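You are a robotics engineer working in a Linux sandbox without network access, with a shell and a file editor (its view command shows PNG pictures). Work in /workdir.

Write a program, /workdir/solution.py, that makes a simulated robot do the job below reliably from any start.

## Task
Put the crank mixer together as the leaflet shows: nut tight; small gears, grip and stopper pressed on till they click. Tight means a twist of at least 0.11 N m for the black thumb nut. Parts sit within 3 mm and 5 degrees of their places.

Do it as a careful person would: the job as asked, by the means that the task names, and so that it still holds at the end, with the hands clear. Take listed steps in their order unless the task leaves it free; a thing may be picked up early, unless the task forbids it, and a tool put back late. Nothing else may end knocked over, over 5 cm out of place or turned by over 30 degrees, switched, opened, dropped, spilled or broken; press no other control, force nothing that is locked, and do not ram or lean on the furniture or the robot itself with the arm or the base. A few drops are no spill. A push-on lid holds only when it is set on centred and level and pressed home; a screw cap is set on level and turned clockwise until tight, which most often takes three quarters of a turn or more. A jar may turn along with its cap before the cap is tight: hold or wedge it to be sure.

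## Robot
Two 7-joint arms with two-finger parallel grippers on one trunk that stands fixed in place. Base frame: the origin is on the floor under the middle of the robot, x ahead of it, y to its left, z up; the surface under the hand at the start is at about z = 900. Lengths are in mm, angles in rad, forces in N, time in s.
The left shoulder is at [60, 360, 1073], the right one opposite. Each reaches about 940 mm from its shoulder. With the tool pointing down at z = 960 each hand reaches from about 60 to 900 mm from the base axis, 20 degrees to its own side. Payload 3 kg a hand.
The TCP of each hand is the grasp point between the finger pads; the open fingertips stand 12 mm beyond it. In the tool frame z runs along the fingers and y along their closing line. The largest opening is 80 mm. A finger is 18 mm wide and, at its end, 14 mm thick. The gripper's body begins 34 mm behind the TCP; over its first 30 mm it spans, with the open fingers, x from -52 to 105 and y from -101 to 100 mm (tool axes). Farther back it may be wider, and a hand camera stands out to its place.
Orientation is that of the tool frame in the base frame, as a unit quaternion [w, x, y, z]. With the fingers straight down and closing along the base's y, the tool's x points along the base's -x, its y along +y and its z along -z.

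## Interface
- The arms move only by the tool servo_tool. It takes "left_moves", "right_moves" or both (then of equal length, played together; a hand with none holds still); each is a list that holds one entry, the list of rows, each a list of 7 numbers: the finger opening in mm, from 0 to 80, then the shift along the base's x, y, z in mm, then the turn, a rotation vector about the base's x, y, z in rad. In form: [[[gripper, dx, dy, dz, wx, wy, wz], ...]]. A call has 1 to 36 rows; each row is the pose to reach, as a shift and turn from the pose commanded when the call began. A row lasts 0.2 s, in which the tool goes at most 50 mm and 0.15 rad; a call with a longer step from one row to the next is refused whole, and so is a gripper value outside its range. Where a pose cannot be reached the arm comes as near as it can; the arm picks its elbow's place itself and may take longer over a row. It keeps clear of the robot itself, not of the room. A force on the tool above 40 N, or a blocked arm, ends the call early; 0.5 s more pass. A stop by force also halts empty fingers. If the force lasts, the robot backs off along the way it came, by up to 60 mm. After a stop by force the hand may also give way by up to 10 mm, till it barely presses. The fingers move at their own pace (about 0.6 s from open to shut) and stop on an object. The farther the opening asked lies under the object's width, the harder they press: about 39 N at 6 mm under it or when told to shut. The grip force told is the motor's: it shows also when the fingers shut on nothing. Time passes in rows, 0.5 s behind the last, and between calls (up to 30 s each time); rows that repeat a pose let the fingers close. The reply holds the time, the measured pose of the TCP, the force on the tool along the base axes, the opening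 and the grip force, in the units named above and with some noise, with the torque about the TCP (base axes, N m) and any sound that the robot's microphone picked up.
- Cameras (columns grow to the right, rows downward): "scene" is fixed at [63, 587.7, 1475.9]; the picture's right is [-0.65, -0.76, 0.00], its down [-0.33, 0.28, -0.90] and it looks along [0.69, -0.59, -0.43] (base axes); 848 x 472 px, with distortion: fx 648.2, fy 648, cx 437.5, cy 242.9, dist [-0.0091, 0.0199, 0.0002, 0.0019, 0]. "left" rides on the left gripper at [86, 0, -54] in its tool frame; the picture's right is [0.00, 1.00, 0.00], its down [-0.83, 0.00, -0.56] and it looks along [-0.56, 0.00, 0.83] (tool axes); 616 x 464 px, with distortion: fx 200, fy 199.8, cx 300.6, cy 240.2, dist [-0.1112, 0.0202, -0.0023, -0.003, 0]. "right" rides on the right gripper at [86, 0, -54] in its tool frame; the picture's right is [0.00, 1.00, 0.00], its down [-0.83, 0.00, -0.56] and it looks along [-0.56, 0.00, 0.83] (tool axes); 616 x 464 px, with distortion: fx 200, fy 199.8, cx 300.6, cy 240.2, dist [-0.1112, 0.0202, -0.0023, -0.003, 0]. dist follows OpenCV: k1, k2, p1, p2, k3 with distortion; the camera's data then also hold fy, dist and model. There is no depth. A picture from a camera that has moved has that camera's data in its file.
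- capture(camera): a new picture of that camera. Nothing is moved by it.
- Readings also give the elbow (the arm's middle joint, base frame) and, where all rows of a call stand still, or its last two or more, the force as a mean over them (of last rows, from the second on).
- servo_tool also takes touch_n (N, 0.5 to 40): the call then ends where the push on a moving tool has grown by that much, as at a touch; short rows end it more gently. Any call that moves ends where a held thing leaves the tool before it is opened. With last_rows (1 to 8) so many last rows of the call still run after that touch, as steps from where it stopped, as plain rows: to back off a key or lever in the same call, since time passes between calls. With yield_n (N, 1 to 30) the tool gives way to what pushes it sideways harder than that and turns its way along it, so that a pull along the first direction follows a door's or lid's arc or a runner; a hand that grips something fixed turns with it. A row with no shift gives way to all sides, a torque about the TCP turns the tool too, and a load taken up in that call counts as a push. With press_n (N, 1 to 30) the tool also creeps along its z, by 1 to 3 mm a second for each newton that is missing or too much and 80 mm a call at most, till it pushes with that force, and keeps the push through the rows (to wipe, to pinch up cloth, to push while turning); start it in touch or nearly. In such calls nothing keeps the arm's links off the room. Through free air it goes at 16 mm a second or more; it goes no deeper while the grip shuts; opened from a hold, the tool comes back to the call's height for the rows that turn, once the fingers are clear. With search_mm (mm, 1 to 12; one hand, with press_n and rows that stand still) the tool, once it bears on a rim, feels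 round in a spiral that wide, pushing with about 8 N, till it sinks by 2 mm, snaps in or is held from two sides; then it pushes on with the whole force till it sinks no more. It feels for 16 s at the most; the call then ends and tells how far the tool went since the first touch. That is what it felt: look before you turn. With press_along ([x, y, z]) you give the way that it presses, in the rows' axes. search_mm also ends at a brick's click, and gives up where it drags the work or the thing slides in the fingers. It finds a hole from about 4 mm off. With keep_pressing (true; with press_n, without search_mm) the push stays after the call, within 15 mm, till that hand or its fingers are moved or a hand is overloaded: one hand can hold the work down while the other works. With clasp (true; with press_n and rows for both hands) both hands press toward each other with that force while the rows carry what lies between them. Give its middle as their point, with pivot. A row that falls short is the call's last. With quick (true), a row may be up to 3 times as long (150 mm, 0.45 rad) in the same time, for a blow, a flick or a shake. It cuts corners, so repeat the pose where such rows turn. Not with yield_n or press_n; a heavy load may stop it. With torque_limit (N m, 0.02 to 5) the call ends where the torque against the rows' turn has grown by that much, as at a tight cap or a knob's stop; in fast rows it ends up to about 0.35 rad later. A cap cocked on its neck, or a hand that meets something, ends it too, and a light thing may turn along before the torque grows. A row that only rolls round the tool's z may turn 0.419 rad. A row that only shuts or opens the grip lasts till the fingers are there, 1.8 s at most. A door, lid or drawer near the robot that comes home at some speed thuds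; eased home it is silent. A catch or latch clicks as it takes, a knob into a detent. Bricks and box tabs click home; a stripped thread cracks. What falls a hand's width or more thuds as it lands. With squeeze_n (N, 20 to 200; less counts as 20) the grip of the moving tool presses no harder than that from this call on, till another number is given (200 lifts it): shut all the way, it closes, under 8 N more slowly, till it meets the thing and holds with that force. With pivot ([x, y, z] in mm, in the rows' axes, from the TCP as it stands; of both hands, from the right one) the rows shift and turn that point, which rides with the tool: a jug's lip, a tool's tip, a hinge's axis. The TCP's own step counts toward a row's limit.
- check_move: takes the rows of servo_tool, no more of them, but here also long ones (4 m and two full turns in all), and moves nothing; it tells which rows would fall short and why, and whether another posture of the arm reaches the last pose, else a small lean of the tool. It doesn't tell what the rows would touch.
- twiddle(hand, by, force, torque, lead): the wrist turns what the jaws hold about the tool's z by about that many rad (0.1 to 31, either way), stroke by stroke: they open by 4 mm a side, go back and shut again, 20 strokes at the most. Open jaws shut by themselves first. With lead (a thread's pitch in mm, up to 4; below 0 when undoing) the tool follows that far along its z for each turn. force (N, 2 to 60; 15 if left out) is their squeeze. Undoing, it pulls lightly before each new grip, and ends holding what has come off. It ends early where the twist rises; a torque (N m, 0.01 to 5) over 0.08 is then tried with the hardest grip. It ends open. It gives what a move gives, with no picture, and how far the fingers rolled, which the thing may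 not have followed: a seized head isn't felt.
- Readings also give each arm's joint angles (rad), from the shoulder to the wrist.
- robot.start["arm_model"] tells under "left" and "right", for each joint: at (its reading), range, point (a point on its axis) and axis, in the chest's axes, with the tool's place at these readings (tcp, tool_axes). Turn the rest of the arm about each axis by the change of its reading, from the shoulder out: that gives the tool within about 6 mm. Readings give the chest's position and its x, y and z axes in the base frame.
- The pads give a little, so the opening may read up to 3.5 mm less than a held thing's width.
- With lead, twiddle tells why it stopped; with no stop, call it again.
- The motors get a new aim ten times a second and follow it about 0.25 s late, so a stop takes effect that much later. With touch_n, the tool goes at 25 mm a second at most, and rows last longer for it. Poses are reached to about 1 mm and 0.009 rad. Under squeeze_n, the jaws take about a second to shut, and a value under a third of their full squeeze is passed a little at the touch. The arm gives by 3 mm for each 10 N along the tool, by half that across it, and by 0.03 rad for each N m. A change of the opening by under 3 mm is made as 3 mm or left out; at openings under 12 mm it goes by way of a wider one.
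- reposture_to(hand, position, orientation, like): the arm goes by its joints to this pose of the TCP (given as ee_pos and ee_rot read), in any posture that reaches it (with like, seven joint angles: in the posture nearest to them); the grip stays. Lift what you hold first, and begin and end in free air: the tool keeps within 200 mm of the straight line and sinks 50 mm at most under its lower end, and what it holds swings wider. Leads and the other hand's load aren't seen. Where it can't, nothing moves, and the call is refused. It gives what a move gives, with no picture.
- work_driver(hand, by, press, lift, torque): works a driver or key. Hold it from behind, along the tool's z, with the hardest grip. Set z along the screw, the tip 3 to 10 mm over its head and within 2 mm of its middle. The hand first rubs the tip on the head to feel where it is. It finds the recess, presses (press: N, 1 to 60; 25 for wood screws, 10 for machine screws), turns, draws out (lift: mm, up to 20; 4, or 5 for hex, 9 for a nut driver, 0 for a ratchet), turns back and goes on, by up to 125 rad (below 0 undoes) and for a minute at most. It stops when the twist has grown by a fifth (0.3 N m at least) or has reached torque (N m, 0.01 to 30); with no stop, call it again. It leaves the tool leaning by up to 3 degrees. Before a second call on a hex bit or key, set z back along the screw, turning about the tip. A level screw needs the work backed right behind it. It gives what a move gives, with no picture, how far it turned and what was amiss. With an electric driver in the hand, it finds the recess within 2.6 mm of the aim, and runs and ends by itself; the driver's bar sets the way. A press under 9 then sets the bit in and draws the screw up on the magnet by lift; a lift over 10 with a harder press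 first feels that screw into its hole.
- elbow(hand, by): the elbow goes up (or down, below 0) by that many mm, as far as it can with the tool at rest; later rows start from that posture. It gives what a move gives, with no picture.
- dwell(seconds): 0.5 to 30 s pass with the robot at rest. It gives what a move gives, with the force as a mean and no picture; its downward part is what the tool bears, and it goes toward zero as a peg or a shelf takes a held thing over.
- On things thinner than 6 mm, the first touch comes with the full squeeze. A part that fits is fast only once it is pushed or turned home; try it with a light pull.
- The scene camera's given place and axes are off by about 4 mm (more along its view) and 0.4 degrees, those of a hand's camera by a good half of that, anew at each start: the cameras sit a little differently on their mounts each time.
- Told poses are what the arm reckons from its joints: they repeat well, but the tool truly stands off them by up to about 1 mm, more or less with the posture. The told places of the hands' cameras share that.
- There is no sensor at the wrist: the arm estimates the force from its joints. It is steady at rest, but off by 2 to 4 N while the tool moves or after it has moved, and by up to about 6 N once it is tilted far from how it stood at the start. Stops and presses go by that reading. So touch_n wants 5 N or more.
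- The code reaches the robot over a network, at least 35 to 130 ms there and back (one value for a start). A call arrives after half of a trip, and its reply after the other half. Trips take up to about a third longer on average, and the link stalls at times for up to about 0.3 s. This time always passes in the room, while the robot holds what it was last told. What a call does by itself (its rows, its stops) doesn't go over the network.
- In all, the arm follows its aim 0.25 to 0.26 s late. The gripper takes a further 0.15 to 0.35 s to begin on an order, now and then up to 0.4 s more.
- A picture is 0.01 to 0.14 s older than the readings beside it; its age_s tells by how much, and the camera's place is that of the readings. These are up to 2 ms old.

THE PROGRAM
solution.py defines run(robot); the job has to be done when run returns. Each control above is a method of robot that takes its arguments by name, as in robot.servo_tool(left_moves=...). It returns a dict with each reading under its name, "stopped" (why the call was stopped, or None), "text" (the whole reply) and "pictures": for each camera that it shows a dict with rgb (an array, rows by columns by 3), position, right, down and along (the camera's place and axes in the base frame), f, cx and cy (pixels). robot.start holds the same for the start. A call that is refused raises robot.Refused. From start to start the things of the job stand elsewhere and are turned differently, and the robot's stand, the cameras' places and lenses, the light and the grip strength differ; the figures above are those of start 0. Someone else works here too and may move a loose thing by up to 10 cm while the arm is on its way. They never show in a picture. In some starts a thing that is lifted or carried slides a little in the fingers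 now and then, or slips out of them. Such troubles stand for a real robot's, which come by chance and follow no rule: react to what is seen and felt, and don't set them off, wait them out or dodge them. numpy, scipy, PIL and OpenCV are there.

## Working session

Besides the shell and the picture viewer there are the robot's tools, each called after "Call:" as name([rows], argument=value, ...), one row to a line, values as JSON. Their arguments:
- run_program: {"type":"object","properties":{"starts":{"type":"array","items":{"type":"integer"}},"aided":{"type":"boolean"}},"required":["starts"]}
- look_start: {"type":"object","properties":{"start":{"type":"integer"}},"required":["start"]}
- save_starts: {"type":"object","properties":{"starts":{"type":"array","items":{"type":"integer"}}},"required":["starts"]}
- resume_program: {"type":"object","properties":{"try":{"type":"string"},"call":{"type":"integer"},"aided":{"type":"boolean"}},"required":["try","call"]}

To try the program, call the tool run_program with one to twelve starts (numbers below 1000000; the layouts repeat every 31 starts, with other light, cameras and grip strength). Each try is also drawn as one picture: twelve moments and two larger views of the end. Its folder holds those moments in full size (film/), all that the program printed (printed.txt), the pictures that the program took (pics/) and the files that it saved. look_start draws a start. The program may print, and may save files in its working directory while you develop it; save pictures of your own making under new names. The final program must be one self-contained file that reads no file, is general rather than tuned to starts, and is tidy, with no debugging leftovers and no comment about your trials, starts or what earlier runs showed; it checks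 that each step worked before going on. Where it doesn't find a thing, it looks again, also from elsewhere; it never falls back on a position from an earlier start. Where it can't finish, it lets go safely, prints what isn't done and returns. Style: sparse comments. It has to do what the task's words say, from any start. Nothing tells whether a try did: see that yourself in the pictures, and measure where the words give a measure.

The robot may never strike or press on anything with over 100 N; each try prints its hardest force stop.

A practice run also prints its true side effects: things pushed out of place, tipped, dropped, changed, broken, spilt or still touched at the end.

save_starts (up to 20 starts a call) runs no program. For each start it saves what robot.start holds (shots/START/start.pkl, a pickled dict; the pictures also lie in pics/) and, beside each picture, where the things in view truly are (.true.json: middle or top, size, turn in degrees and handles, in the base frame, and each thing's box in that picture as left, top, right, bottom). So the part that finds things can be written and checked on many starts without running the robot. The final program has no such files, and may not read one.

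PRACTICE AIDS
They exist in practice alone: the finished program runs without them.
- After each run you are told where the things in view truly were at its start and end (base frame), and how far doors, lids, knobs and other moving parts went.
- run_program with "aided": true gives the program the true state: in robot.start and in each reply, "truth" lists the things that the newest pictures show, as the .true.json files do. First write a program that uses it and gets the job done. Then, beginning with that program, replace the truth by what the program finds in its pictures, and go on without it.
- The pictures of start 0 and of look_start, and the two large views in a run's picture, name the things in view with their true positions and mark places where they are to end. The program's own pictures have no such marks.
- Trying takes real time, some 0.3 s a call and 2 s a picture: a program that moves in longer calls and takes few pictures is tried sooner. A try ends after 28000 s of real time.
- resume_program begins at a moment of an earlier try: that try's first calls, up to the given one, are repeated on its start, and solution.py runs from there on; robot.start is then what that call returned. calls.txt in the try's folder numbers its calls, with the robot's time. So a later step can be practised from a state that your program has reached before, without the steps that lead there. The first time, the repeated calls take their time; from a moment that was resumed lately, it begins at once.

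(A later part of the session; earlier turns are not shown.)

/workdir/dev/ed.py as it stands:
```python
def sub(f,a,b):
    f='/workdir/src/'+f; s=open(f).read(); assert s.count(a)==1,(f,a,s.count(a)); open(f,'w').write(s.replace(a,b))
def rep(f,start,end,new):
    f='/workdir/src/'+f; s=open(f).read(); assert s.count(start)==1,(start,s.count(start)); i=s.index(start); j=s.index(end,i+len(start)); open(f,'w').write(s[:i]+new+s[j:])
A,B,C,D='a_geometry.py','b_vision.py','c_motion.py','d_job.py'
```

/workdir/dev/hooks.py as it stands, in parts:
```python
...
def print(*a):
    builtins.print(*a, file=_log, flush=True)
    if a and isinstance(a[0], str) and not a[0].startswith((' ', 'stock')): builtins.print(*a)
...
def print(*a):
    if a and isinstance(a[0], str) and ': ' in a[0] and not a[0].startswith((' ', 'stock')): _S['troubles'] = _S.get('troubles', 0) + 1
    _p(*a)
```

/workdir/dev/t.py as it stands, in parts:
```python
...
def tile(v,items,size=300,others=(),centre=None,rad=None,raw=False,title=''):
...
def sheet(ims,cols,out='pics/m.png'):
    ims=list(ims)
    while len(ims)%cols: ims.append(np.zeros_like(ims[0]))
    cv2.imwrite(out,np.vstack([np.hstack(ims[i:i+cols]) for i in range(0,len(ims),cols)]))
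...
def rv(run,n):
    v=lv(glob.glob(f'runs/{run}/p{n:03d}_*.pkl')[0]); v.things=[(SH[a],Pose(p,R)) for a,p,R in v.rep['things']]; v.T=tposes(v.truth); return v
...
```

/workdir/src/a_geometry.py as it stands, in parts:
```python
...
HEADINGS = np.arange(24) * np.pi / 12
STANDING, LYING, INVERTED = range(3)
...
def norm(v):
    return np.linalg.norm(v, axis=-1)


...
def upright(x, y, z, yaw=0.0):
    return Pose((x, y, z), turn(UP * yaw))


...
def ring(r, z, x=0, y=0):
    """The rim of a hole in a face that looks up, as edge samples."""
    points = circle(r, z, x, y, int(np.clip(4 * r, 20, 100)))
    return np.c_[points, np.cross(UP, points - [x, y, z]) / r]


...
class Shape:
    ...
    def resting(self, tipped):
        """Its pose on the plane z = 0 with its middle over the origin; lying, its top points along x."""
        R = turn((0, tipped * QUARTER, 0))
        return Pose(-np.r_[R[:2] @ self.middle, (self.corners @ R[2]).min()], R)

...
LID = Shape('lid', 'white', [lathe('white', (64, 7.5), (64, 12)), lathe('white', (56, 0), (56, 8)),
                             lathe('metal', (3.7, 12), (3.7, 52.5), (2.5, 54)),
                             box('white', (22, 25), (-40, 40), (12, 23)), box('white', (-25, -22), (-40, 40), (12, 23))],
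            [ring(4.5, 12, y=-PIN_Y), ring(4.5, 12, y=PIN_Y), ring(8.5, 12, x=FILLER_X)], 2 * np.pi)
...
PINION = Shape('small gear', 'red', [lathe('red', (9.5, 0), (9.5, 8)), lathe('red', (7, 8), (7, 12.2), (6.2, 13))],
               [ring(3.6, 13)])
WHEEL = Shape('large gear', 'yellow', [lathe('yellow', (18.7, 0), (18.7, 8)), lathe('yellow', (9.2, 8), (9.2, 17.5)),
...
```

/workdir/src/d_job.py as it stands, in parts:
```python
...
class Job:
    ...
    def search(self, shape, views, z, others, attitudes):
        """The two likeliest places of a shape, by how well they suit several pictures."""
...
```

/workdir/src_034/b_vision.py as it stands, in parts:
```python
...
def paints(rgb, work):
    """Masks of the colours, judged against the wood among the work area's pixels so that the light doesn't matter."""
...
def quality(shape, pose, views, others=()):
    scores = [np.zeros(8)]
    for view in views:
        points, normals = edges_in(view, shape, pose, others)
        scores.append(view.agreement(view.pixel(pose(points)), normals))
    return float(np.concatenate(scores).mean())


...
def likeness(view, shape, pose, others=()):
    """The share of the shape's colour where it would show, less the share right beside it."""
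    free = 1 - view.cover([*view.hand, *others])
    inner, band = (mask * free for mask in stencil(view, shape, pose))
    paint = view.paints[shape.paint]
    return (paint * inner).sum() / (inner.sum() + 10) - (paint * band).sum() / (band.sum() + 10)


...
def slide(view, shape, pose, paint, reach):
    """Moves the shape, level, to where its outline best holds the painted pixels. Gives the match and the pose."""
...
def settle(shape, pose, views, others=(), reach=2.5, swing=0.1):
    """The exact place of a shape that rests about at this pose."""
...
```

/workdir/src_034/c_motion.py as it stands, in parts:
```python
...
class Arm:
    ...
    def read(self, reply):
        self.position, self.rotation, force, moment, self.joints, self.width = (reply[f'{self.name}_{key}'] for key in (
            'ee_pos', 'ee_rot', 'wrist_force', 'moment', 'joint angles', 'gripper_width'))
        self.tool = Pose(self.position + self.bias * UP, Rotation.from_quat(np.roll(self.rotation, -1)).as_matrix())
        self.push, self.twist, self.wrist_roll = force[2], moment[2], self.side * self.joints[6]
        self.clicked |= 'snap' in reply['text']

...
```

Call:
run_program(starts=[156,160,161,162,163,164,165,166,167,168,169,170])

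```text
start 156: the program ran to its end; ended at 530 s after 319 calls; force stops 0; side effects: none; picture: runs/036_start156/film.png
truly, at the start (base frame, mm): mixer jar middle [660.0, 40.0, 1010.0], turned -90.0 degrees; wire beater middle [785.0, 165.0, 1013.0], turned -90.0 degrees; wire beater middle [700.0, 165.0, 1013.0], turned -90.0 degrees; geared lid middle [730.0, 315.0, 991.0], turned -90.0 degrees; large yellow gear middle [590.0, 200.0, 979.0], turned -90.0 degrees; gear cover middle [755.0, -120.0, 973.0], turned -90.0 degrees; white crank middle [615.0, -119.0, 976.0], turned -90.0 degrees; small red gear middle [590.0, 355.0, 970.0], turned -90.0 degrees; small red gear middle [590.0, 290.0, 970.0], turned -90.0 degrees; black thumb nut middle [615.0, -230.0, 972.0], turned -90.0 degrees; red crank grip middle [755.0, -230.0, 980.0], turned -90.0 degrees; teal stopper middle [685.0, -295.0, 974.0], turned -90.0 degrees; kitchen scale tare button middle [664.0, 465.0, 919.0], slid to -0.0 (shut 0.0, open 2.0); pastry board middle [685.0, 40.0, 942.0], turned -90.0 degrees
truly, at the end (base frame, mm): mixer jar middle [662.0, 39.0, 1010.0], turned -97.0 degrees; wire beater middle [665.0, 66.0, 1023.0], turned -96.0 degrees; wire beater middle [659.0, 12.0, 1022.0], turned -98.0 degrees; geared lid middle [663.0, 38.0, 1076.0], turned -98.0 degrees; large yellow gear middle [662.0, 39.0, 1076.0], turned -99.0 degrees; gear cover middle [663.0, 39.0, 1070.0], turned -97.0 degrees; white crank middle [659.0, 14.0, 1091.0], turned -97.0 degrees; small red gear middle [666.0, 65.0, 1068.0], turned -99.0 degrees; small red gear middle [659.0, 12.0, 1068.0], turned -95.0 degrees; black thumb nut middle [663.0, 38.0, 1100.0], turned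 -98.0 degrees; red crank grip middle [656.0, -14.0, 1103.0], turned -90.0 degrees; teal stopper middle [618.0, 45.0, 1065.0], turned -90.0 degrees; kitchen scale middle [750.0, 520.0, 909.0], turned -90.0 degrees; silicone spatula middle [590.0, 720.0, 906.0], turned -90.0 degrees
truly, parts that move: kitchen scale tare button slides from 0 (shut) to 2 (open) mm: -0 at the start, -0 to -0 on the way, -0 at the end; dial turns from 0 (shut) to 355 (open) degrees: 0 at the start, 0 to 0 on the way, 0 at the end
The mixer is assembled.

start 160: the program ran to its end; ended at 580 s after 330 calls; force stops 0; side effects: none; picture: runs/036_start160/film.png
truly, at the start (base frame, mm): mixer jar middle [660.0, -10.0, 1010.0], turned -90.0 degrees; wire beater middle [785.0, 115.0, 1013.0], turned -90.0 degrees; wire beater middle [700.0, 115.0, 1013.0], turned -90.0 degrees; geared lid middle [730.0, 265.0, 991.0], turned -90.0 degrees; large yellow gear middle [590.0, 150.0, 979.0], turned -90.0 degrees; gear cover middle [755.0, -170.0, 973.0], turned -90.0 degrees; white crank middle [615.0, -169.0, 976.0], turned -90.0 degrees; small red gear middle [590.0, 305.0, 970.0], turned -90.0 degrees; small red gear middle [590.0, 240.0, 970.0], turned -90.0 degrees; black thumb nut middle [615.0, -280.0, 972.0], turned -90.0 degrees; red crank grip middle [755.0, -280.0, 980.0], turned -90.0 degrees; teal stopper middle [685.0, -345.0, 974.0], turned -90.0 degrees; kitchen scale tare button middle [664.0, 415.0, 919.0], slid to -0.0 (shut 0.0, open 2.0)
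truly, at the end (base frame, mm): mixer jar middle [662.0, -10.0, 1010.0], turned -92.0 degrees; wire beater middle [662.0, 17.0, 1022.0], turned -93.0 degrees; wire beater middle [661.0, -37.0, 1023.0], turned -93.0 degrees; geared lid middle [661.0, -10.0, 1076.0], turned -92.0 degrees; large yellow gear middle [661.0, -10.0, 1076.0], turned -91.0 degrees; gear cover middle [661.0, -10.0, 1070.0], turned -91.0 degrees; white crank middle [660.0, -34.0, 1091.0], turned -92.0 degrees; small red gear middle [662.0, 17.0, 1068.0], turned -94.0 degrees; small red gear middle [661.0, -37.0, 1068.0], turned -92.0 degrees; black thumb nut middle [661.0, -10.0, 1100.0], turned -91.0 degrees; red crank grip middle [660.0, -62.0, 1103.0], turned -93.0 degrees; teal stopper middle [616.0, -9.0, 1065.0], turned -90.0 degrees; silicone spatula middle [590.0, 670.0, 906.0], turned -90.0 degrees; kitchen scale middle [750.0, 470.0, 909.0], turned -90.0 degrees
truly, parts that move: kitchen scale tare button slides from 0 (shut) to 2 (open) mm: -0 at the start, -0 to -0 on the way, -0 at the end; dial turns from 0 (shut) to 355 (open) degrees: 0 at the start, 0 to 0 on the way, 0 at the end
The mixer is assembled.

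start 161: the program ran to its end; ended at 566 s after 333 calls; force stops 0; side effects: none; picture: runs/036_start161/film.png
truly, at the start (base frame, mm): mixer jar middle [660.0, 40.0, 1010.0], turned -90.0 degrees; wire beater middle [785.0, 165.0, 1013.0], turned -90.0 degrees; wire beater middle [700.0, 165.0, 1013.0], turned -90.0 degrees; geared lid middle [730.0, 315.0, 991.0], turned -90.0 degrees; large yellow gear middle [590.0, 200.0, 979.0], turned -90.0 degrees; gear cover middle [755.0, -120.0, 973.0], turned -90.0 degrees; white crank middle [615.0, -119.0, 976.0], turned -90.0 degrees; small red gear middle [590.0, 355.0, 970.0], turned -90.0 degrees; small red gear middle [590.0, 290.0, 970.0], turned -90.0 degrees; black thumb nut middle [615.0, -230.0, 972.0], turned -90.0 degrees; red crank grip middle [755.0, -230.0, 980.0], turned -90.0 degrees; teal stopper middle [685.0, -295.0, 974.0], turned -90.0 degrees; pastry board middle [685.0, 40.0, 942.0], turned -90.0 degrees; kitchen scale tare button middle [664.0, 465.0, 919.0], slid to -0.0 (shut 0.0, open 2.0)
truly, at the end (base frame, mm): mixer jar middle [661.0, 39.0, 1010.0], turned -92.0 degrees; wire beater middle [661.0, 66.0, 1022.0], turned -93.0 degrees; wire beater middle [660.0, 12.0, 1023.0], turned -93.0 degrees; geared lid middle [660.0, 39.0, 1076.0], turned -92.0 degrees; large yellow gear middle [660.0, 39.0, 1076.0], turned -91.0 degrees; gear cover middle [660.0, 38.0, 1070.0], turned -91.0 degrees; white crank middle [660.0, 15.0, 1091.0], turned -92.0 degrees; small red gear middle [661.0, 66.0, 1068.0], turned -93.0 degrees; small red gear middle [660.0, 12.0, 1068.0], turned -93.0 degrees; black thumb nut middle [660.0, 39.0, 1100.0], turned -91.0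 degrees; red crank grip middle [659.0, -14.0, 1103.0], turned -94.0 degrees; teal stopper middle [615.0, 40.0, 1065.0], turned -90.0 degrees; kitchen scale tare button middle [664.0, 465.0, 919.0], slid to -0.0 (shut 0.0, open 2.0); kitchen scale middle [750.0, 520.0, 909.0], turned -90.0 degrees; silicone spatula middle [590.0, 720.0, 906.0], turned -90.0 degrees
truly, parts that move: kitchen scale tare button slides from 0 (shut) to 2 (open) mm: -0 at the start, -0 to -0 on the way, -0 at the end; dial turns from 0 (shut) to 355 (open) degrees: 0 at the start, 0 to 0 on the way, 0 at the end
The mixer is assembled.

start 162: the program ran to its end; ended at 498 s after 169 calls; force stops 0; side effects: none; picture: runs/036_start162/film.png
truly, at the start (base frame, mm): mixer jar middle [660.0, -60.0, 1010.0], turned -90.0 degrees; wire beater middle [785.0, 65.0, 1013.0], turned -90.0 degrees; wire beater middle [700.0, 65.0, 1013.0], turned -90.0 degrees; geared lid middle [730.0, 215.0, 991.0], turned -90.0 degrees; large yellow gear middle [590.0, 100.0, 979.0], turned -90.0 degrees; gear cover middle [755.0, -220.0, 973.0], turned -90.0 degrees; white crank middle [615.0, -219.0, 976.0], turned -90.0 degrees; small red gear middle [590.0, 255.0, 970.0], turned -90.0 degrees; small red gear middle [590.0, 190.0, 970.0], turned -90.0 degrees; black thumb nut middle [615.0, -330.0, 972.0], turned -90.0 degrees; red crank grip middle [755.0, -330.0, 980.0], turned -90.0 degrees; teal stopper middle [685.0, -395.0, 974.0], turned -90.0 degrees; pastry board middle [685.0, -60.0, 942.0], turned -90.0 degrees
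truly, at the end (base frame, mm): mixer jar middle [660.0, -60.0, 1010.0], turned -90.0 degrees; wire beater middle [660.0, -33.0, 1023.0], turned -90.0 degrees; wire beater middle [660.0, -87.0, 1023.0], turned -90.0 degrees; geared lid middle [659.0, -59.0, 1076.0], turned -90.0 degrees; large yellow gear middle [590.0, 100.0, 979.0], turned -90.0 degrees; gear cover middle [755.0, -220.0, 973.0], turned -90.0 degrees; white crank middle [615.0, -219.0, 976.0], turned -90.0 degrees; small red gear middle [590.0, 255.0, 970.0], turned -90.0 degrees; small red gear middle [646.0, -61.0, 1070.0], turned 91.0 degrees; black thumb nut middle [615.0, -330.0, 972.0], turned -90.0 degrees; red crank grip middle [755.0, -330.0, 980.0], turned -90.0 degrees; teal stopper middle [685.0, -395.0, 974.0], turned -90.0 degrees; kitchen scale tare button middle [664.0, 365.0, 919.0], slid to -0.0 (shut 0.0, open 2.0); silicone spatula middle [590.0, 620.0, 906.0], turned -90.0 degrees; kitchen scale middle [750.0, 420.0, 909.0], turned -90.0 degrees
truly, parts that move: kitchen scale tare button slides from 0 (shut) to 2 (open) mm: -0 at the start, -0 to -0 on the way, -0 at the end; dial turns from 0 (shut) to 355 (open) degrees: 0 at the start, 0 to 0 on the way, 0 at the end
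small gear: it slipped out of the fingers
small gear: it is not on its seat
Stopped: not found: small gear. Not fitted: small gear, small gear, large gear, cover, crank, nut, grip, stopper

start 163: the program ran to its end; ended at 625 s after 353 calls; force stops 0; side effects: none; picture: runs/036_start163/film.png
truly, at the start (base frame, mm): mixer jar middle [710.0, 40.0, 1010.0], turned -90.0 degrees; wire beater middle [835.0, 165.0, 1013.0], turned -90.0 degrees; wire beater middle [750.0, 165.0, 1013.0], turned -90.0 degrees; geared lid middle [780.0, 315.0, 991.0], turned -90.0 degrees; large yellow gear middle [640.0, 200.0, 979.0], turned -90.0 degrees; gear cover middle [805.0, -120.0, 973.0], turned -90.0 degrees; white crank middle [665.0, -119.0, 976.0], turned -90.0 degrees; small red gear middle [640.0, 355.0, 970.0], turned -90.0 degrees; small red gear middle [640.0, 290.0, 970.0], turned -90.0 degrees; black thumb nut middle [665.0, -230.0, 972.0], turned -90.0 degrees; red crank grip middle [805.0, -230.0, 980.0], turned -90.0 degrees; teal stopper middle [735.0, -295.0, 974.0], turned -90.0 degrees
truly, at the end (base frame, mm): mixer jar middle [679.0, 32.0, 1010.0], turned -94.0 degrees; wire beater middle [681.0, 59.0, 1022.0], turned -95.0 degrees; wire beater middle [677.0, 5.0, 1022.0], turned -95.0 degrees; geared lid middle [679.0, 33.0, 1076.0], turned -93.0 degrees; gear cover middle [679.0, 34.0, 1070.0], turned -93.0 degrees; white crank middle [678.0, 9.0, 1091.0], turned -93.0 degrees; black thumb nut middle [679.0, 33.0, 1100.0], turned -94.0 degrees; red crank grip middle [676.0, -19.0, 1103.0], turned -91.0 degrees; teal stopper middle [634.0, 36.0, 1065.0], turned -89.0 degrees; kitchen scale tare button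 middle [714.0, 465.0, 919.0], slid to -0.0 (shut 0.0, open 2.0)
truly, parts that move: kitchen scale tare button slides from 0 (shut) to 2 (open) mm: -0 at the start, -0 to -0 on the way, -0 at the end; dial turns from 0 (shut) to 355 (open) degrees: 0 at the start, 0 to 0 on the way, 0 at the end
The mixer is assembled.

start 164: the program ran to its end; ended at 668 s after 368 calls; force stops 0; side effects: none; picture: runs/036_start164/film.png
truly, at the start (base frame, mm): mixer jar middle [660.0, 40.0, 1010.0], turned -90.0 degrees; wire beater middle [785.0, 165.0, 1013.0], turned -90.0 degrees; wire beater middle [700.0, 165.0, 1013.0], turned -90.0 degrees; geared lid middle [730.0, 315.0, 991.0], turned -90.0 degrees; large yellow gear middle [590.0, 200.0, 979.0], turned -90.0 degrees; gear cover middle [755.0, -120.0, 973.0], turned -90.0 degrees; white crank middle [615.0, -119.0, 976.0], turned -90.0 degrees; small red gear middle [590.0, 355.0, 970.0], turned -90.0 degrees; small red gear middle [590.0, 290.0, 970.0], turned -90.0 degrees; black thumb nut middle [615.0, -230.0, 972.0], turned -90.0 degrees; red crank grip middle [755.0, -230.0, 980.0], turned -90.0 degrees; teal stopper middle [685.0, -295.0, 974.0], turned -90.0 degrees; pastry board middle [685.0, 40.0, 942.0], turned -90.0 degrees; kitchen scale tare button middle [664.0, 465.0, 919.0], slid to -0.0 (shut 0.0, open 2.0); dial middle [890.0, 350.0, 948.0], turned to 0.0 degrees (shut 0.0, open 355.0); kitchen timer middle [890.0, 350.0, 917.0], turned -90.0 degrees
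truly, at the end (base frame, mm): mixer jar middle [662.0, 39.0, 1010.0], turned -96.0 degrees; wire beater middle [664.0, 65.0, 1023.0], turned -97.0 degrees; wire beater middle [660.0, 12.0, 1022.0], turned -97.0 degrees; geared lid middle [662.0, 38.0, 1076.0], turned -95.0 degrees; gear cover middle [662.0, 38.0, 1070.0], turned -94.0 degrees; white crank middle [659.0, 14.0, 1091.0], turned -96.0 degrees; black thumb nut middle [662.0, 38.0, 1100.0], turned -96.0 degrees; red crank grip middle [657.0, -14.0, 1103.0], turned -94.0 degrees; teal stopper middle [617.0, 42.0, 1065.0], turned -91.0 degrees; kitchen scale tare button middle [664.0, 465.0, 919.0], slid to -0.0 (shut 0.0, open 2.0); kitchen scale middle [750.0, 520.0, 909.0], turned -90.0 degrees; silicone spatula middle [590.0, 720.0, 906.0], turned -90.0 degrees
truly, parts that move: kitchen scale tare button slides from 0 (shut) to 2 (open) mm: -0 at the start, -0 to -0 on the way, -0 at the end; dial turns from 0 (shut) to 355 (open) degrees: 0 at the start, 0 to 0 on the way, 0 at the end
lid: it slipped out of the fingers
cover: it has been moved
The mixer is assembled.

start 165: the program ran to its end; ended at 634 s after 366 calls; force stops 0; side effects: none; picture: runs/036_start165/film.png
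truly, at the start (base frame, mm): mixer jar middle [660.0, -10.0, 1010.0], turned -90.0 degrees; wire beater middle [785.0, 115.0, 1013.0], turned -90.0 degrees; wire beater middle [700.0, 115.0, 1013.0], turned -90.0 degrees; geared lid middle [730.0, 265.0, 991.0], turned -90.0 degrees; large yellow gear middle [590.0, 150.0, 979.0], turned -90.0 degrees; gear cover middle [755.0, -170.0, 973.0], turned -90.0 degrees; white crank middle [615.0, -169.0, 976.0], turned -90.0 degrees; small red gear middle [590.0, 305.0, 970.0], turned -90.0 degrees; small red gear middle [590.0, 240.0, 970.0], turned -90.0 degrees; black thumb nut middle [615.0, -280.0, 972.0], turned -90.0 degrees; red crank grip middle [755.0, -280.0, 980.0], turned -90.0 degrees; teal stopper middle [685.0, -345.0, 974.0], turned -90.0 degrees
truly, at the end (base frame, mm): mixer jar middle [660.0, -11.0, 1010.0], turned -91.0 degrees; wire beater middle [660.0, 16.0, 1022.0], turned -91.0 degrees; wire beater middle [660.0, -38.0, 1023.0], turned -93.0 degrees; geared lid middle [660.0, -11.0, 1076.0], turned -91.0 degrees; large yellow gear middle [660.0, -11.0, 1076.0], turned -92.0 degrees; gear cover middle [660.0, -12.0, 1070.0], turned -91.0 degrees; white crank middle [659.0, -35.0, 1091.0], turned -91.0 degrees; small red gear middle [660.0, 16.0, 1068.0], turned -87.0 degrees; small red gear middle [660.0, -38.0, 1068.0], turned -97.0 degrees; black thumb nut middle [660.0, -11.0, 1100.0], turned -91.0 degrees; red crank grip middle [659.0, -63.0, 1103.0], turned -93.0 degrees; teal stopper middle [615.0, -10.0, 1065.0], turned -90.0 degrees; silicone spatula middle [590.0, 670.0, 906.0], turned -90.0 degrees; kitchen scale middle [750.0, 470.0, 909.0], turned -90.0 degrees
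truly, parts that move: kitchen scale tare button slides from 0 (shut) to 2 (open) mm: -0 at the start, -0 to -0 on the way, -0 at the end; dial turns from 0 (shut) to 355 (open) degrees: 0 at the start, 0 to 0 on the way, 0 at the end
small gear: it slipped out of the fingers
cover: it has been moved
cover: it has been moved
The mixer is assembled.

start 166: the program ran to its end; ended at 582 s after 329 calls; force stops 0; side effects: none; picture: runs/036_start166/film.png
truly, at the start (base frame, mm): mixer jar middle [660.0, -60.0, 1010.0], turned -90.0 degrees; wire beater middle [785.0, 65.0, 1013.0], turned -90.0 degrees; wire beater middle [700.0, 65.0, 1013.0], turned -90.0 degrees; geared lid middle [730.0, 215.0, 991.0], turned -90.0 degrees; large yellow gear middle [590.0, 100.0, 979.0], turned -90.0 degrees; gear cover middle [755.0, -220.0, 973.0], turned -90.0 degrees; white crank middle [615.0, -219.0, 976.0], turned -90.0 degrees; small red gear middle [590.0, 255.0, 970.0], turned -90.0 degrees; small red gear middle [590.0, 190.0, 970.0], turned -90.0 degrees; black thumb nut middle [615.0, -330.0, 972.0], turned -90.0 degrees; red crank grip middle [755.0, -330.0, 980.0], turned -90.0 degrees; teal stopper middle [685.0, -395.0, 974.0], turned -90.0 degrees; pastry board middle [685.0, -60.0, 942.0], turned -90.0 degrees; kitchen scale tare button middle [664.0, 365.0, 919.0], slid to -0.0 (shut 0.0, open 2.0)
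truly, at the end (base frame, mm): mixer jar middle [662.0, -60.0, 1010.0], turned -91.0 degrees; wire beater middle [662.0, -33.0, 1023.0], turned -92.0 degrees; geared lid middle [661.0, -60.0, 1076.0], turned -91.0 degrees; large yellow gear middle [660.0, -60.0, 1076.0], turned -90.0 degrees; gear cover middle [660.0, -60.0, 1070.0], turned -91.0 degrees; white crank middle [660.0, -84.0, 1091.0], turned -91.0 degrees; small red gear middle [662.0, -33.0, 1068.0], turned -93.0 degrees; small red gear middle [661.0, -87.0, 1068.0], turned -93.0 degrees; black thumb nut middle [661.0, -60.0, 1100.0], turned -90.0 degrees; red crank grip middle [660.0, -112.0, 1103.0], turned -92.0 degrees; teal stopper middle [616.0, -59.0, 1065.0], turned -90.0 degrees; kitchen scale tare button middle [664.0, 365.0, 919.0], slid to -0.0 (shut 0.0, open 2.0); silicone spatula middle [590.0, 620.0, 906.0], turned -90.0 degrees; kitchen scale middle [750.0, 420.0, 909.0], turned -90.0 degrees
truly, parts that move: kitchen scale tare button slides from 0 (shut) to 2 (open) mm: -0 at the start, -0 to -0 on the way, -0 at the end; dial turns from 0 (shut) to 355 (open) degrees: 0 at the start, 0 to 0 on the way, 0 at the end
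The mixer is assembled.

start 167: the program ran to its end; ended at 571 s after 329 calls; force stops 0; side effects: none; picture: runs/036_start167/film.png
truly, at the start (base frame, mm): mixer jar middle [710.0, -10.0, 1010.0], turned -90.0 degrees; wire beater middle [835.0, 115.0, 1013.0], turned -90.0 degrees; wire beater middle [750.0, 115.0, 1013.0], turned -90.0 degrees; geared lid middle [780.0, 265.0, 991.0], turned -90.0 degrees; large yellow gear middle [640.0, 150.0, 979.0], turned -90.0 degrees; gear cover middle [805.0, -170.0, 973.0], turned -90.0 degrees; white crank middle [665.0, -169.0, 976.0], turned -90.0 degrees; small red gear middle [640.0, 305.0, 970.0], turned -90.0 degrees; small red gear middle [640.0, 240.0, 970.0], turned -90.0 degrees; black thumb nut middle [665.0, -280.0, 972.0], turned -90.0 degrees; red crank grip middle [805.0, -280.0, 980.0], turned -90.0 degrees; teal stopper middle [735.0, -345.0, 974.0], turned -90.0 degrees; kitchen scale tare button middle [714.0, 415.0, 919.0], slid to -0.0 (shut 0.0, open 2.0); pastry board middle [735.0, -10.0, 942.0], turned -90.0 degrees
truly, at the end (base frame, mm): mixer jar middle [693.0, 0.0, 1010.0], turned -91.0 degrees; wire beater middle [693.0, 27.0, 1023.0], turned 178.0 degrees; geared lid middle [692.0, -1.0, 1076.0], turned -92.0 degrees; large yellow gear middle [692.0, -1.0, 1076.0], turned -92.0 degrees; gear cover middle [692.0, -1.0, 1070.0], turned -91.0 degrees; white crank middle [691.0, -25.0, 1091.0], turned -92.0 degrees; small red gear middle [693.0, 27.0, 1068.0], turned -93.0 degrees; small red gear middle [692.0, -27.0, 1068.0], turned -94.0 degrees; black thumb nut middle [692.0, -1.0, 1100.0], turned -92.0 degrees; red crank grip middle [690.0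, -54.0, 1103.0], turned -91.0 degrees; teal stopper middle [647.0, 1.0, 1065.0], turned -90.0 degrees; kitchen scale tare button middle [714.0, 415.0, 919.0], slid to -0.0 (shut 0.0, open 2.0); silicone spatula middle [640.0, 670.0, 906.0], turned -90.0 degrees; kitchen scale middle [800.0, 470.0, 909.0], turned -90.0 degrees
truly, parts that move: kitchen scale tare button slides from 0 (shut) to 2 (open) mm: -0 at the start, -0 to -0 on the way, -0 at the end; dial turns from 0 (shut) to 355 (open) degrees: 0 at the start, 0 to 0 on the way, 0 at the end
The mixer is assembled.

start 168: the program ran to its end; ended at 560 s after 330 calls; force stops 0; side effects: none; picture: runs/036_start168/film.png
truly, at the start (base frame, mm): mixer jar middle [660.0, 90.0, 1010.0], turned -90.0 degrees; wire beater middle [785.0, 215.0, 1013.0], turned -90.0 degrees; wire beater middle [700.0, 215.0, 1013.0], turned -90.0 degrees; geared lid middle [730.0, 365.0, 991.0], turned -90.0 degrees; large yellow gear middle [590.0, 250.0, 979.0], turned -90.0 degrees; gear cover middle [755.0, -70.0, 973.0], turned -90.0 degrees; white crank middle [615.0, -69.0, 976.0], turned -90.0 degrees; small red gear middle [590.0, 405.0, 970.0], turned -90.0 degrees; small red gear middle [590.0, 340.0, 970.0], turned -90.0 degrees; black thumb nut middle [615.0, -180.0, 972.0], turned -90.0 degrees; red crank grip middle [755.0, -180.0, 980.0], turned -90.0 degrees; teal stopper middle [685.0, -245.0, 974.0], turned -90.0 degrees; kitchen scale tare button middle [664.0, 515.0, 919.0], slid to -0.0 (shut 0.0, open 2.0); pastry board middle [685.0, 90.0, 942.0], turned -90.0 degrees
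truly, at the end (base frame, mm): mixer jar middle [652.0, 85.0, 1010.0], turned -90.0 degrees; wire beater middle [652.0, 112.0, 1023.0], turned -90.0 degrees; wire beater middle [652.0, 58.0, 1022.0], turned -91.0 degrees; geared lid middle [653.0, 85.0, 1076.0], turned -91.0 degrees; large yellow gear middle [653.0, 85.0, 1076.0], turned -91.0 degrees; gear cover middle [653.0, 85.0, 1070.0], turned -90.0 degrees; white crank middle [653.0, 60.0, 1091.0], turned -90.0 degrees; small red gear middle [653.0, 112.0, 1068.0], turned -90.0 degrees; small red gear middle [652.0, 58.0, 1068.0], turned -92.0 degrees; black thumb nut middle [653.0, 85.0, 1100.0], turned -91.0 degrees; red crank grip middle [653.0, 32.0, 1103.0], turned -92.0 degrees; teal stopper middle [608.0, 86.0, 1065.0], turned -90.0 degrees; kitchen scale tare button middle [664.0, 515.0, 919.0], slid to -0.0 (shut 0.0, open 2.0); pastry board middle [685.0, 90.0, 942.0], turned -90.0 degrees; kitchen scale middle [750.0, 570.0, 909.0], turned -90.0 degrees
truly, parts that move: kitchen scale tare button slides from 0 (shut) to 2 (open) mm: -0 at the start, -0 to -0 on the way, -0 at the end; dial turns from 0 (shut) to 355 (open) degrees: 0 at the start, 0 to 0 on the way, 0 at the end
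The mixer is assembled.

start 169: the program ran to its end; ended at 587 s after 340 calls; force stops 0; side effects: none; picture: runs/036_start169/film.png
truly, at the start (base frame, mm): mixer jar middle [710.0, -60.0, 1010.0], turned -90.0 degrees; wire beater middle [835.0, 65.0, 1013.0], turned -90.0 degrees; wire beater middle [750.0, 65.0, 1013.0], turned -90.0 degrees; geared lid middle [780.0, 215.0, 991.0], turned -90.0 degrees; large yellow gear middle [640.0, 100.0, 979.0], turned -90.0 degrees; gear cover middle [805.0, -220.0, 973.0], turned -90.0 degrees; white crank middle [665.0, -219.0, 976.0], turned -90.0 degrees; small red gear middle [640.0, 255.0, 970.0], turned -90.0 degrees; small red gear middle [640.0, 190.0, 970.0], turned -90.0 degrees; black thumb nut middle [665.0, -330.0, 972.0], turned -90.0 degrees; red crank grip middle [805.0, -330.0, 980.0], turned -90.0 degrees; teal stopper middle [735.0, -395.0, 974.0], turned -90.0 degrees; pastry board middle [735.0, -60.0, 942.0], turned -90.0 degrees; kitchen scale tare button middle [714.0, 365.0, 919.0], slid to -0.0 (shut 0.0, open 2.0)
truly, at the end (base frame, mm): mixer jar middle [669.0, -32.0, 1010.0], turned -89.0 degrees; wire beater middle [669.0, -5.0, 1023.0], turned -1.0 degrees; wire beater middle [670.0, -59.0, 1023.0], turned -90.0 degrees; geared lid middle [670.0, -33.0, 1076.0], turned -90.0 degrees; large yellow gear middle [669.0, -32.0, 1076.0], turned -91.0 degrees; gear cover middle [669.0, -33.0, 1070.0], turned -89.0 degrees; white crank middle [669.0, -56.0, 1091.0], turned -90.0 degrees; small red gear middle [669.0, -5.0, 1068.0], turned -91.0 degrees; small red gear middle [670.0, -59.0, 1068.0], turned -89.0 degrees; black thumb nut middle [670.0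, -33.0, 1100.0], turned -92.0 degrees; teal stopper middle [625.0, -33.0, 1065.0], turned -116.0 degrees; silicone spatula middle [640.0, 620.0, 906.0], turned -90.0 degrees; kitchen scale middle [800.0, 420.0, 909.0], turned -90.0 degrees
truly, parts that move: kitchen scale tare button slides from 0 (shut) to 2 (open) mm: -0 at the start, -0 to -0 on the way, -0 at the end; dial turns from 0 (shut) to 355 (open) degrees: 0 at the start, 0 to 0 on the way, 0 at the end
The mixer is assembled.

start 170: the program ran to its end; ended at 600 s after 339 calls; force stops 0; side effects: none; picture: runs/036_start170/film.png
truly, at the start (base frame, mm): mixer jar middle [660.0, 40.0, 1010.0], turned -90.0 degrees; wire beater middle [785.0, 165.0, 1013.0], turned -90.0 degrees; wire beater middle [700.0, 165.0, 1013.0], turned -90.0 degrees; geared lid middle [730.0, 315.0, 991.0], turned -90.0 degrees; large yellow gear middle [590.0, 200.0, 979.0], turned -90.0 degrees; gear cover middle [755.0, -120.0, 973.0], turned -90.0 degrees; white crank middle [615.0, -119.0, 976.0], turned -90.0 degrees; small red gear middle [590.0, 355.0, 970.0], turned -90.0 degrees; small red gear middle [590.0, 290.0, 970.0], turned -90.0 degrees; black thumb nut middle [615.0, -230.0, 972.0], turned -90.0 degrees; red crank grip middle [755.0, -230.0, 980.0], turned -90.0 degrees; teal stopper middle [685.0, -295.0, 974.0], turned -90.0 degrees; kitchen scale tare button middle [664.0, 465.0, 919.0], slid to -0.0 (shut 0.0, open 2.0); pastry board middle [685.0, 40.0, 942.0], turned -90.0 degrees; dial middle [890.0, 350.0, 948.0], turned to 0.0 degrees (shut 0.0, open 355.0); kitchen timer middle [890.0, 350.0, 917.0], turned -90.0 degrees
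truly, at the end (base frame, mm): mixer jar middle [661.0, 40.0, 1010.0], turned -91.0 degrees; wire beater middle [661.0, 67.0, 1022.0], turned -92.0 degrees; wire beater middle [660.0, 13.0, 1023.0], turned -92.0 degrees; geared lid middle [660.0, 40.0, 1076.0], turned -92.0 degrees; large yellow gear middle [660.0, 40.0, 1076.0], turned -92.0 degrees; gear cover middle [660.0, 40.0, 1070.0], turned -91.0 degrees; white crank middle [659.0, 15.0, 1091.0], turned -92.0 degrees; small red gear middle [661.0, 67.0, 1068.0], turned 10.0 degrees; small red gear middle [660.0, 13.0, 1068.0], turned -89.0 degrees; black thumb nut middle [660.0, 40.0, 1100.0], turned -92.0 degrees; red crank grip middle [659.0, -13.0, 1103.0], turned -90.0 degrees; teal stopper middle [615.0, 41.0, 1065.0], turned -90.0 degrees; kitchen scale tare button middle [664.0, 465.0, 919.0], slid to -0.0 (shut 0.0, open 2.0); kitchen scale middle [750.0, 520.0, 909.0], turned -90.0 degrees; silicone spatula middle [590.0, 720.0, 906.0], turned -90.0 degrees
truly, parts that move: kitchen scale tare button slides from 0 (shut) to 2 (open) mm: -0 at the start, -0 to -0 on the way, -0 at the end; dial turns from 0 (shut) to 355 (open) degrees: 0 at the start, 0 to 0 on the way, 0 at the end
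small gear: it slipped out of the fingers
The mixer is assembled.
```

```bash
cd /workdir; sed -n '/plan small gear/,$p' runs/036_start162/log.txt | cut -c1-200 | head -30; cat > /tmp/a5.py <<'E'
exec(open('/workdir/dev/t.py').read())
ims=[]
for n in (24,25,26,27,28,29,30,31):
    v=rv('036_start162',n); ims.append(tile(v,[(LID,upright(659,-59,1049.5))],330,raw=True))
sheet(ims,4)
E
python3 /tmp/a5.py
```

```text
 t138 right plan small gear [590.25 189.6  979.9    0.63   0.  ]
   #22 check jar L0.72 q0.48 at [660.3 -60.1 964.9] yaw -0.2
   #22 part small gear L0.85 q0.48 at [590.1 189.8 964.9] yaw 0.0
   #23 part small gear L0.82 q0.46 at [589.6 189.9 964.9] yaw 0.0
   t157.5 ! heard: thud stopped in row 9 (right hand): the held thing left the tool; the commanded pose is now the measured one
small gear: it slipped out of the fingers
stock top 964.9 bias 0.7 missing [] cpu 20: 
 t178 right plan small gear [551.73 155.48 979.9   -0.63   0.  ]
   #29 check jar L0.65 q0.46 at [660.4 -59.4 964.9] yaw 0.2
   #29 part small gear L0.71 q0.40 at [552.8 154.5 964.9] yaw -0.0
   #30 part small gear L0.73 q0.21 at [554.3 154.  964.9] yaw -0.0
   #32 hold q0.30 steady q0.27  at [ 660.1  -88.4 1126.2] yaw -0.0
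   #32 track lid L0.98 q0.63 at [ 660.   -60.8 1049.9] yaw 0.0
   #33 hold q0.30 steady q0.27  at [ 659.7  -87.6 1079.3] yaw 0.2
   #33 track lid L0.95 q0.56 at [ 658.9  -59.6 1049.9] yaw 0.4
   aim off [ 0.5 -0.1] stance [ 657.78  -85.58 1098.5    -0.63   -0.22]
 t218 right lower dz 0.1 F0.5 w16.0
   #34 track lid L0.98 q0.61 at [ 658.6  -59.3 1049.9] yaw -0.1
   #34 fitted 0.06 small gear L0.00 q0.14 at [ 654.2  -81.7 1062.4] yaw -0.1
   #35 track lid L0.96 q0.58 at [ 658.5  -59.5 1049.9] yaw 0.1
   #35 fitted 0.05 small gear L0.00 q0.05 at [ 651.   -93.2 1062.4] yaw 0.1
small gear: it is not on its seat
stock top 964.9 bias 0.7 missing ['small gear'] cpu 18: 
stock top 964.9 bias 0.7 missing ['small gear'] cpu 29: 
stock top 964.9 bias 0.7 missing ['small gear'] cpu 54: 
stock top 964.9 bias 0.7 missing ['small gear'] cpu 52: 
stock top 964.9 bias 0.7 missing ['small gear'] cpu 51: 
stock top 964.9 bias 0.7 missing ['small gear'] cpu 48: 
Stopped: not found: small gear. Not fitted: small gear, small gear, large gear, cover, crank, nut, grip, stopper
```

View /workdir/pics/m.png

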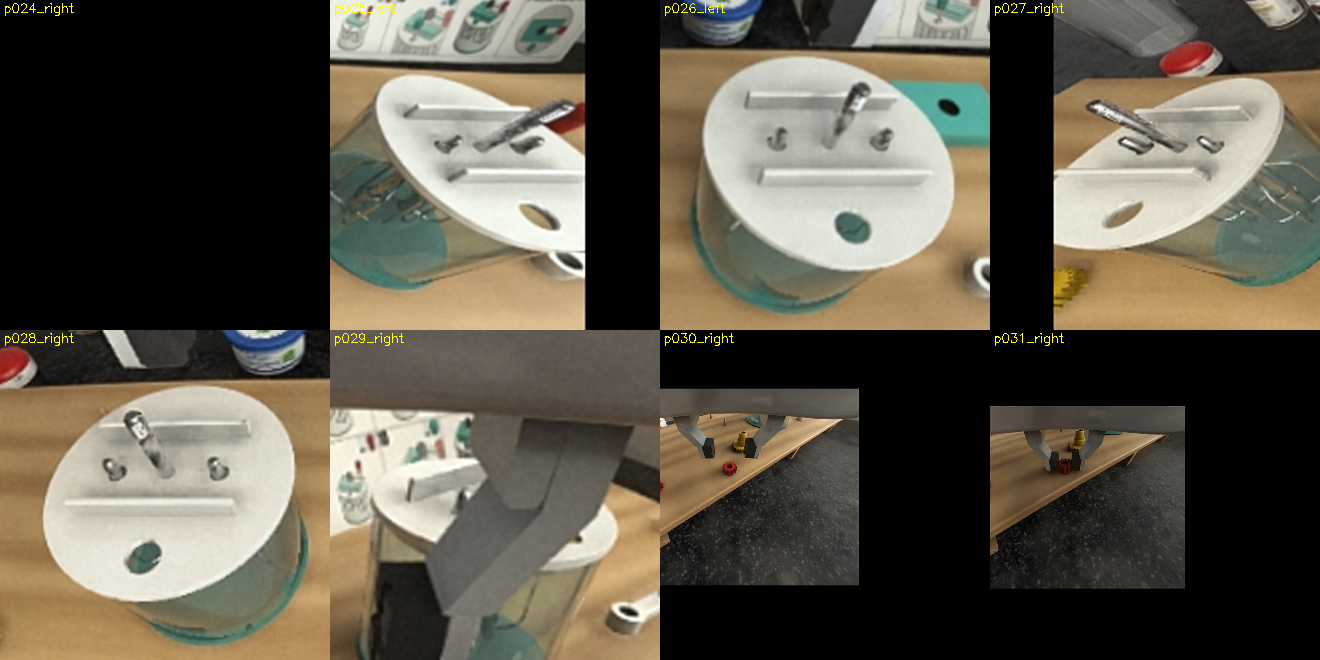

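```bash
cd /workdir; cat > /tmp/a5.py <<'E'
exec(open('/workdir/dev/t.py').read())
ims=[]
for n in (25,26,28,29,30,31):
    v=rv('036_start162',n); ims.append(tile(v,[(PINION,upright(553,154.5,965))],260,raw=True,rad=14 if n<29 else 28))
for n in (32,33):
    v=rv('036_start162',n); ims.append(tile(v,[(PINION,upright(*v.tool.p[:2],v.tool.p[2]-15))],260,raw=True,rad=40))
for n in (34,35):
    v=rv('036_start162',n); ims.append(tile(v,[(PINION,upright(646,-61,1062))],260,raw=True,rad=40))
sheet(ims,5)
E
python3 /tmp/a5.py; grep -h "part small gear" runs/03[16]*/log.txt | sed 's/.*L\([0-9.]*\) q\([0-9.-]*\).*/\2/' | sort -n | head -12 | tr '\n' ' '; grep -A6 "slipped out of the fingers" runs/036_start165/log.txt runs/036_start170/log.txt | cut -c1-140
```

```text
0.21 0.40 0.42 0.43 0.44 0.45 0.45 0.46 0.46 0.46 0.46 0.46 runs/036_start165/log.txt:small gear: it slipped out of the fingers
runs/036_start165/log.txt-stock top 964.1 bias -0.2 missing [] cpu 19: 
runs/036_start165/log.txt- t208 left plan small gear [592.04 303.91 979.1   -0.63   0.  ]
runs/036_start165/log.txt-   #35 part small gear L0.83 q0.45 at [592.  304.4 964.1] yaw -0.0
runs/036_start165/log.txt-   #36 part small gear L0.86 q0.46 at [591.8 304.6 964.1] yaw -0.0
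runs/036_start165/log.txt-   #38 hold q0.39 steady q0.35  at [ 659.3   16.9 1123.7] yaw 0.1
runs/036_start165/log.txt-   #38 track lid L0.97 q0.62 at [ 659.2   -9.6 1049.1] yaw 0.3
--
runs/036_start170/log.txt:small gear: it slipped out of the fingers
runs/036_start170/log.txt-stock top 964.5 bias 0.3 missing [] cpu 26: 
runs/036_start170/log.txt- t209 left plan small gear [697.7  204.58 979.5    0.66   0.  ]
runs/036_start170/log.txt-   #35 part small gear L0.82 q0.50 at [697.4 204.9 964.5] yaw 0.0
runs/036_start170/log.txt-   #36 part small gear L0.81 q0.45 at [697.3 204.7 964.5] yaw 0.0
runs/036_start170/log.txt-   #38 hold q0.32 steady q0.34  at [ 658.7   66.6 1123.9] yaw -0.2
runs/036_start170/log.txt-   #38 track lid L0.97 q0.56 at [ 659.    39.7 1049.5] yaw 1.2
```

View /workdir/pics/m.png

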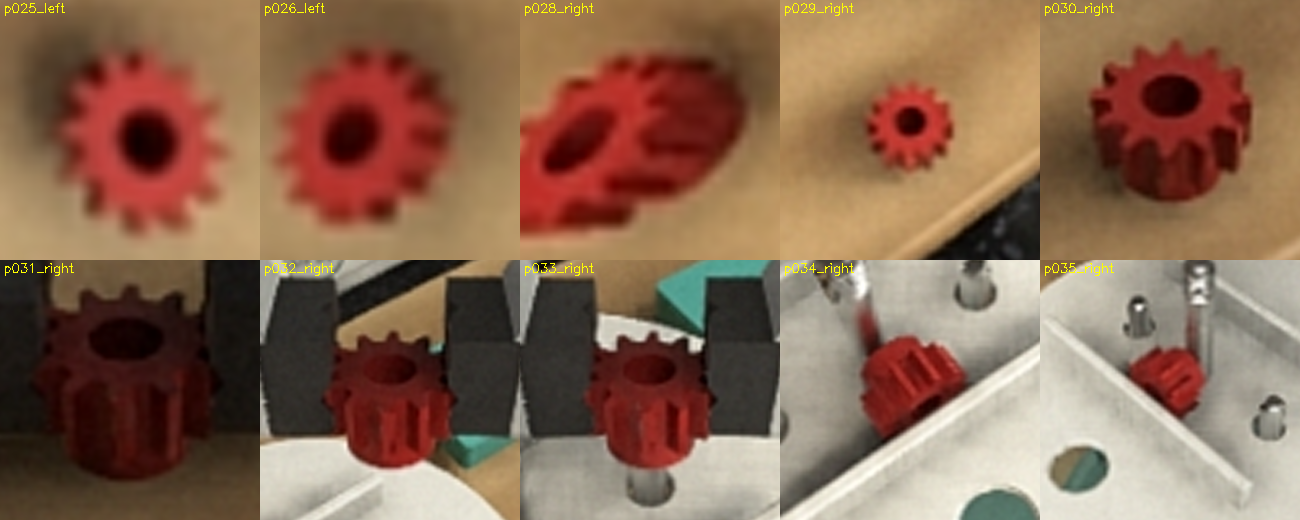

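```bash
cd /workdir; python3 - <<'E'
exec(open('dev/ed.py').read())
sub(A,"[ring(3.6, 13)])","[ring(3.6, 0), ring(3.6, 13)])")
E
cat > /tmp/a6.py <<'E'
exec(open('/workdir/dev/t.py').read())
B=type('B',(),{'holds':lambda s,xy,m=0: np.ones(xy.shape[:-1],bool)})()
def att(v,xy,top):
    out=[]
    for t in (STANDING,LYING,INVERTED):
        rest=PINION.resting(t); best=(-1,0,0)
        for a in (HEADINGS if t==LYING else [0]):
            p=upright(*xy,top,a)@rest
            s,p=slide(v,PINION,p,v.paints['red'],0.2)
            if s>best[0]: best=(s,p)
        p=settle(PINION,best[1],[v],swing=0.15)
        out.append(f'L{likeness(v,PINION,p):.2f} q{quality(PINION,p,[v]):.2f}')
    d=v.eye-np.r_[xy,top]
    return f'dist {norm(d):.0f} steep {d[2]/norm(d):.2f} | '+' | '.join(out)
for n in (25,26,27,28,29,30):
    v=rv('036_start162',n); print('inv',n,att(v,(553,155),964.9))
for n in (25,26,28,22,23):
    v=rv('036_start162',n); print('std',n,att(v,(590,255) if n>23 else (590,190),964.9))
for run in sorted(glob.glob('runs/036*'))[:8]:
    for l in [l for l in open(run+'/log.txt') if 'part small gear' in l][:2]:
        n=int(re.search(r'#(\d+)',l).group(1)); p=np.array(re.search(r'\[(.*)\]',l).group(1).split(),float)
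        print('std',run[-3:],n,att(rv(run[5:],n),p[:2],p[2]))
E
python3 /tmp/a6.py
```

```text
inv 25 dist 268 steep 0.97 | L0.76 q0.37 | L0.64 q0.25 | L0.80 q0.40
inv 26 dist 289 steep 0.90 | L0.75 q0.43 | L0.73 q0.36 | L0.81 q0.48Traceback (most recent call last):
  File "/tmp/a6.py", line 16, in <module>
    v=rv('036_start162',n); print('inv',n,att(v,(553,155),964.9))
                                          ~~~^^^^^^^^^^^^^^^^^^^
  File "/tmp/a6.py", line 11, in att
    p=settle(PINION,best[1],[v],swing=0.15)
  File "/workdir/src/b_vision.py", line 253, in settle
    free = shape.period or pose.lies
                           ^^^^^^^^^
AttributeError: 'int' object has no attribute 'lies'
```

```bash
cd /workdir; sed -i 's/best=(-1,0,0)/best=(-2,0,0)/; s/for n in (25,26,27,28,29,30)/for n in (25,26,28,29,30)/' /tmp/a6.py; python3 /tmp/a6.py
```

```text
inv 25 dist 268 steep 0.97 | L0.76 q0.37 | L0.64 q0.25 | L0.80 q0.40
inv 26 dist 289 steep 0.90 | L0.75 q0.43 | L0.73 q0.36 | L0.81 q0.48
inv 28 dist 401 steep 0.64 | L0.75 q0.32 | L0.81 q0.40 | L0.81 q0.47
inv 29 dist 228 steep 0.93 | L0.71 q0.40 | L0.73 q0.31 | L0.81 q0.44
inv 30 dist 126 steep 0.75 | L0.73 q0.21 | L0.85 q0.27 | L0.85 q0.41
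std 25 dist 267 steep 0.98 | L0.88 q0.50 | L0.75 q0.30 | L0.91 q0.49
std 26 dist 348 steep 0.75 | L0.84 q0.51 | L0.85 q0.43 | L0.85 q0.43
std 28 dist 484 steep 0.53 | L0.83 q0.45 | L0.80 q0.36 | L0.74 q0.30
std 22 dist 232 steep 0.91 | L0.86 q0.48 | L0.83 q0.35 | L0.89 q0.45
std 23 dist 126 steep 0.75 | L0.82 q0.46 | L0.89 q0.33 | L0.86 q0.30
std 156 22 dist 230 steep 0.93 | L0.89 q0.49 | L0.84 q0.32 | L0.90 q0.44
std 156 23 dist 131 steep 0.74 | L0.84 q0.46 | L0.91 q0.32 | L0.87 q0.29
std 160 22 dist 232 steep 0.93 | L0.86 q0.52 | L0.82 q0.35 | L0.92 q0.48
std 160 23 dist 131 steep 0.76 | L0.87 q0.50 | L0.90 q0.35 | L0.87 q0.33
std 161 22 dist 233 steep 0.93 | L0.87 q0.47 | L0.84 q0.34 | L0.86 q0.44
std 161 23 dist 132 steep 0.77 | L0.87 q0.48 | L0.87 q0.34 | L0.88 q0.32
std 162 22 dist 232 steep 0.91 | L0.86 q0.48 | L0.83 q0.35 | L0.89 q0.44
std 162 23 dist 126 steep 0.75 | L0.82 q0.46 | L0.89 q0.32 | L0.86 q0.30
std 163 24 dist 234 steep 0.93 | L0.87 q0.49 | L0.81 q0.33 | L0.85 q0.45
std 163 25 dist 133 steep 0.76 | L0.88 q0.51 | L0.83 q0.40 | L0.84 q0.35
std 164 29 dist 226 steep 0.93 | L0.90 q0.50 | L0.87 q0.33 | L0.90 q0.46
std 164 30 dist 127 steep 0.75 | L0.87 q0.46 | L0.89 q0.35 | L0.85 q0.29
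std 165 22 dist 232 steep 0.93 | L0.86 q0.52 | L0.73 q0.36 | L0.83 q0.47
std 165 23 dist 133 steep 0.74 | L0.86 q0.50 | L0.88 q0.35 | L0.83 q0.35
std 166 22 dist 229 steep 0.93 | L0.89 q0.50 | L0.83 q0.33 | L0.87 q0.46
std 166 23 dist 130 steep 0.75 | L0.86 q0.48 | L0.87 q0.36 | L0.87 q0.30
```

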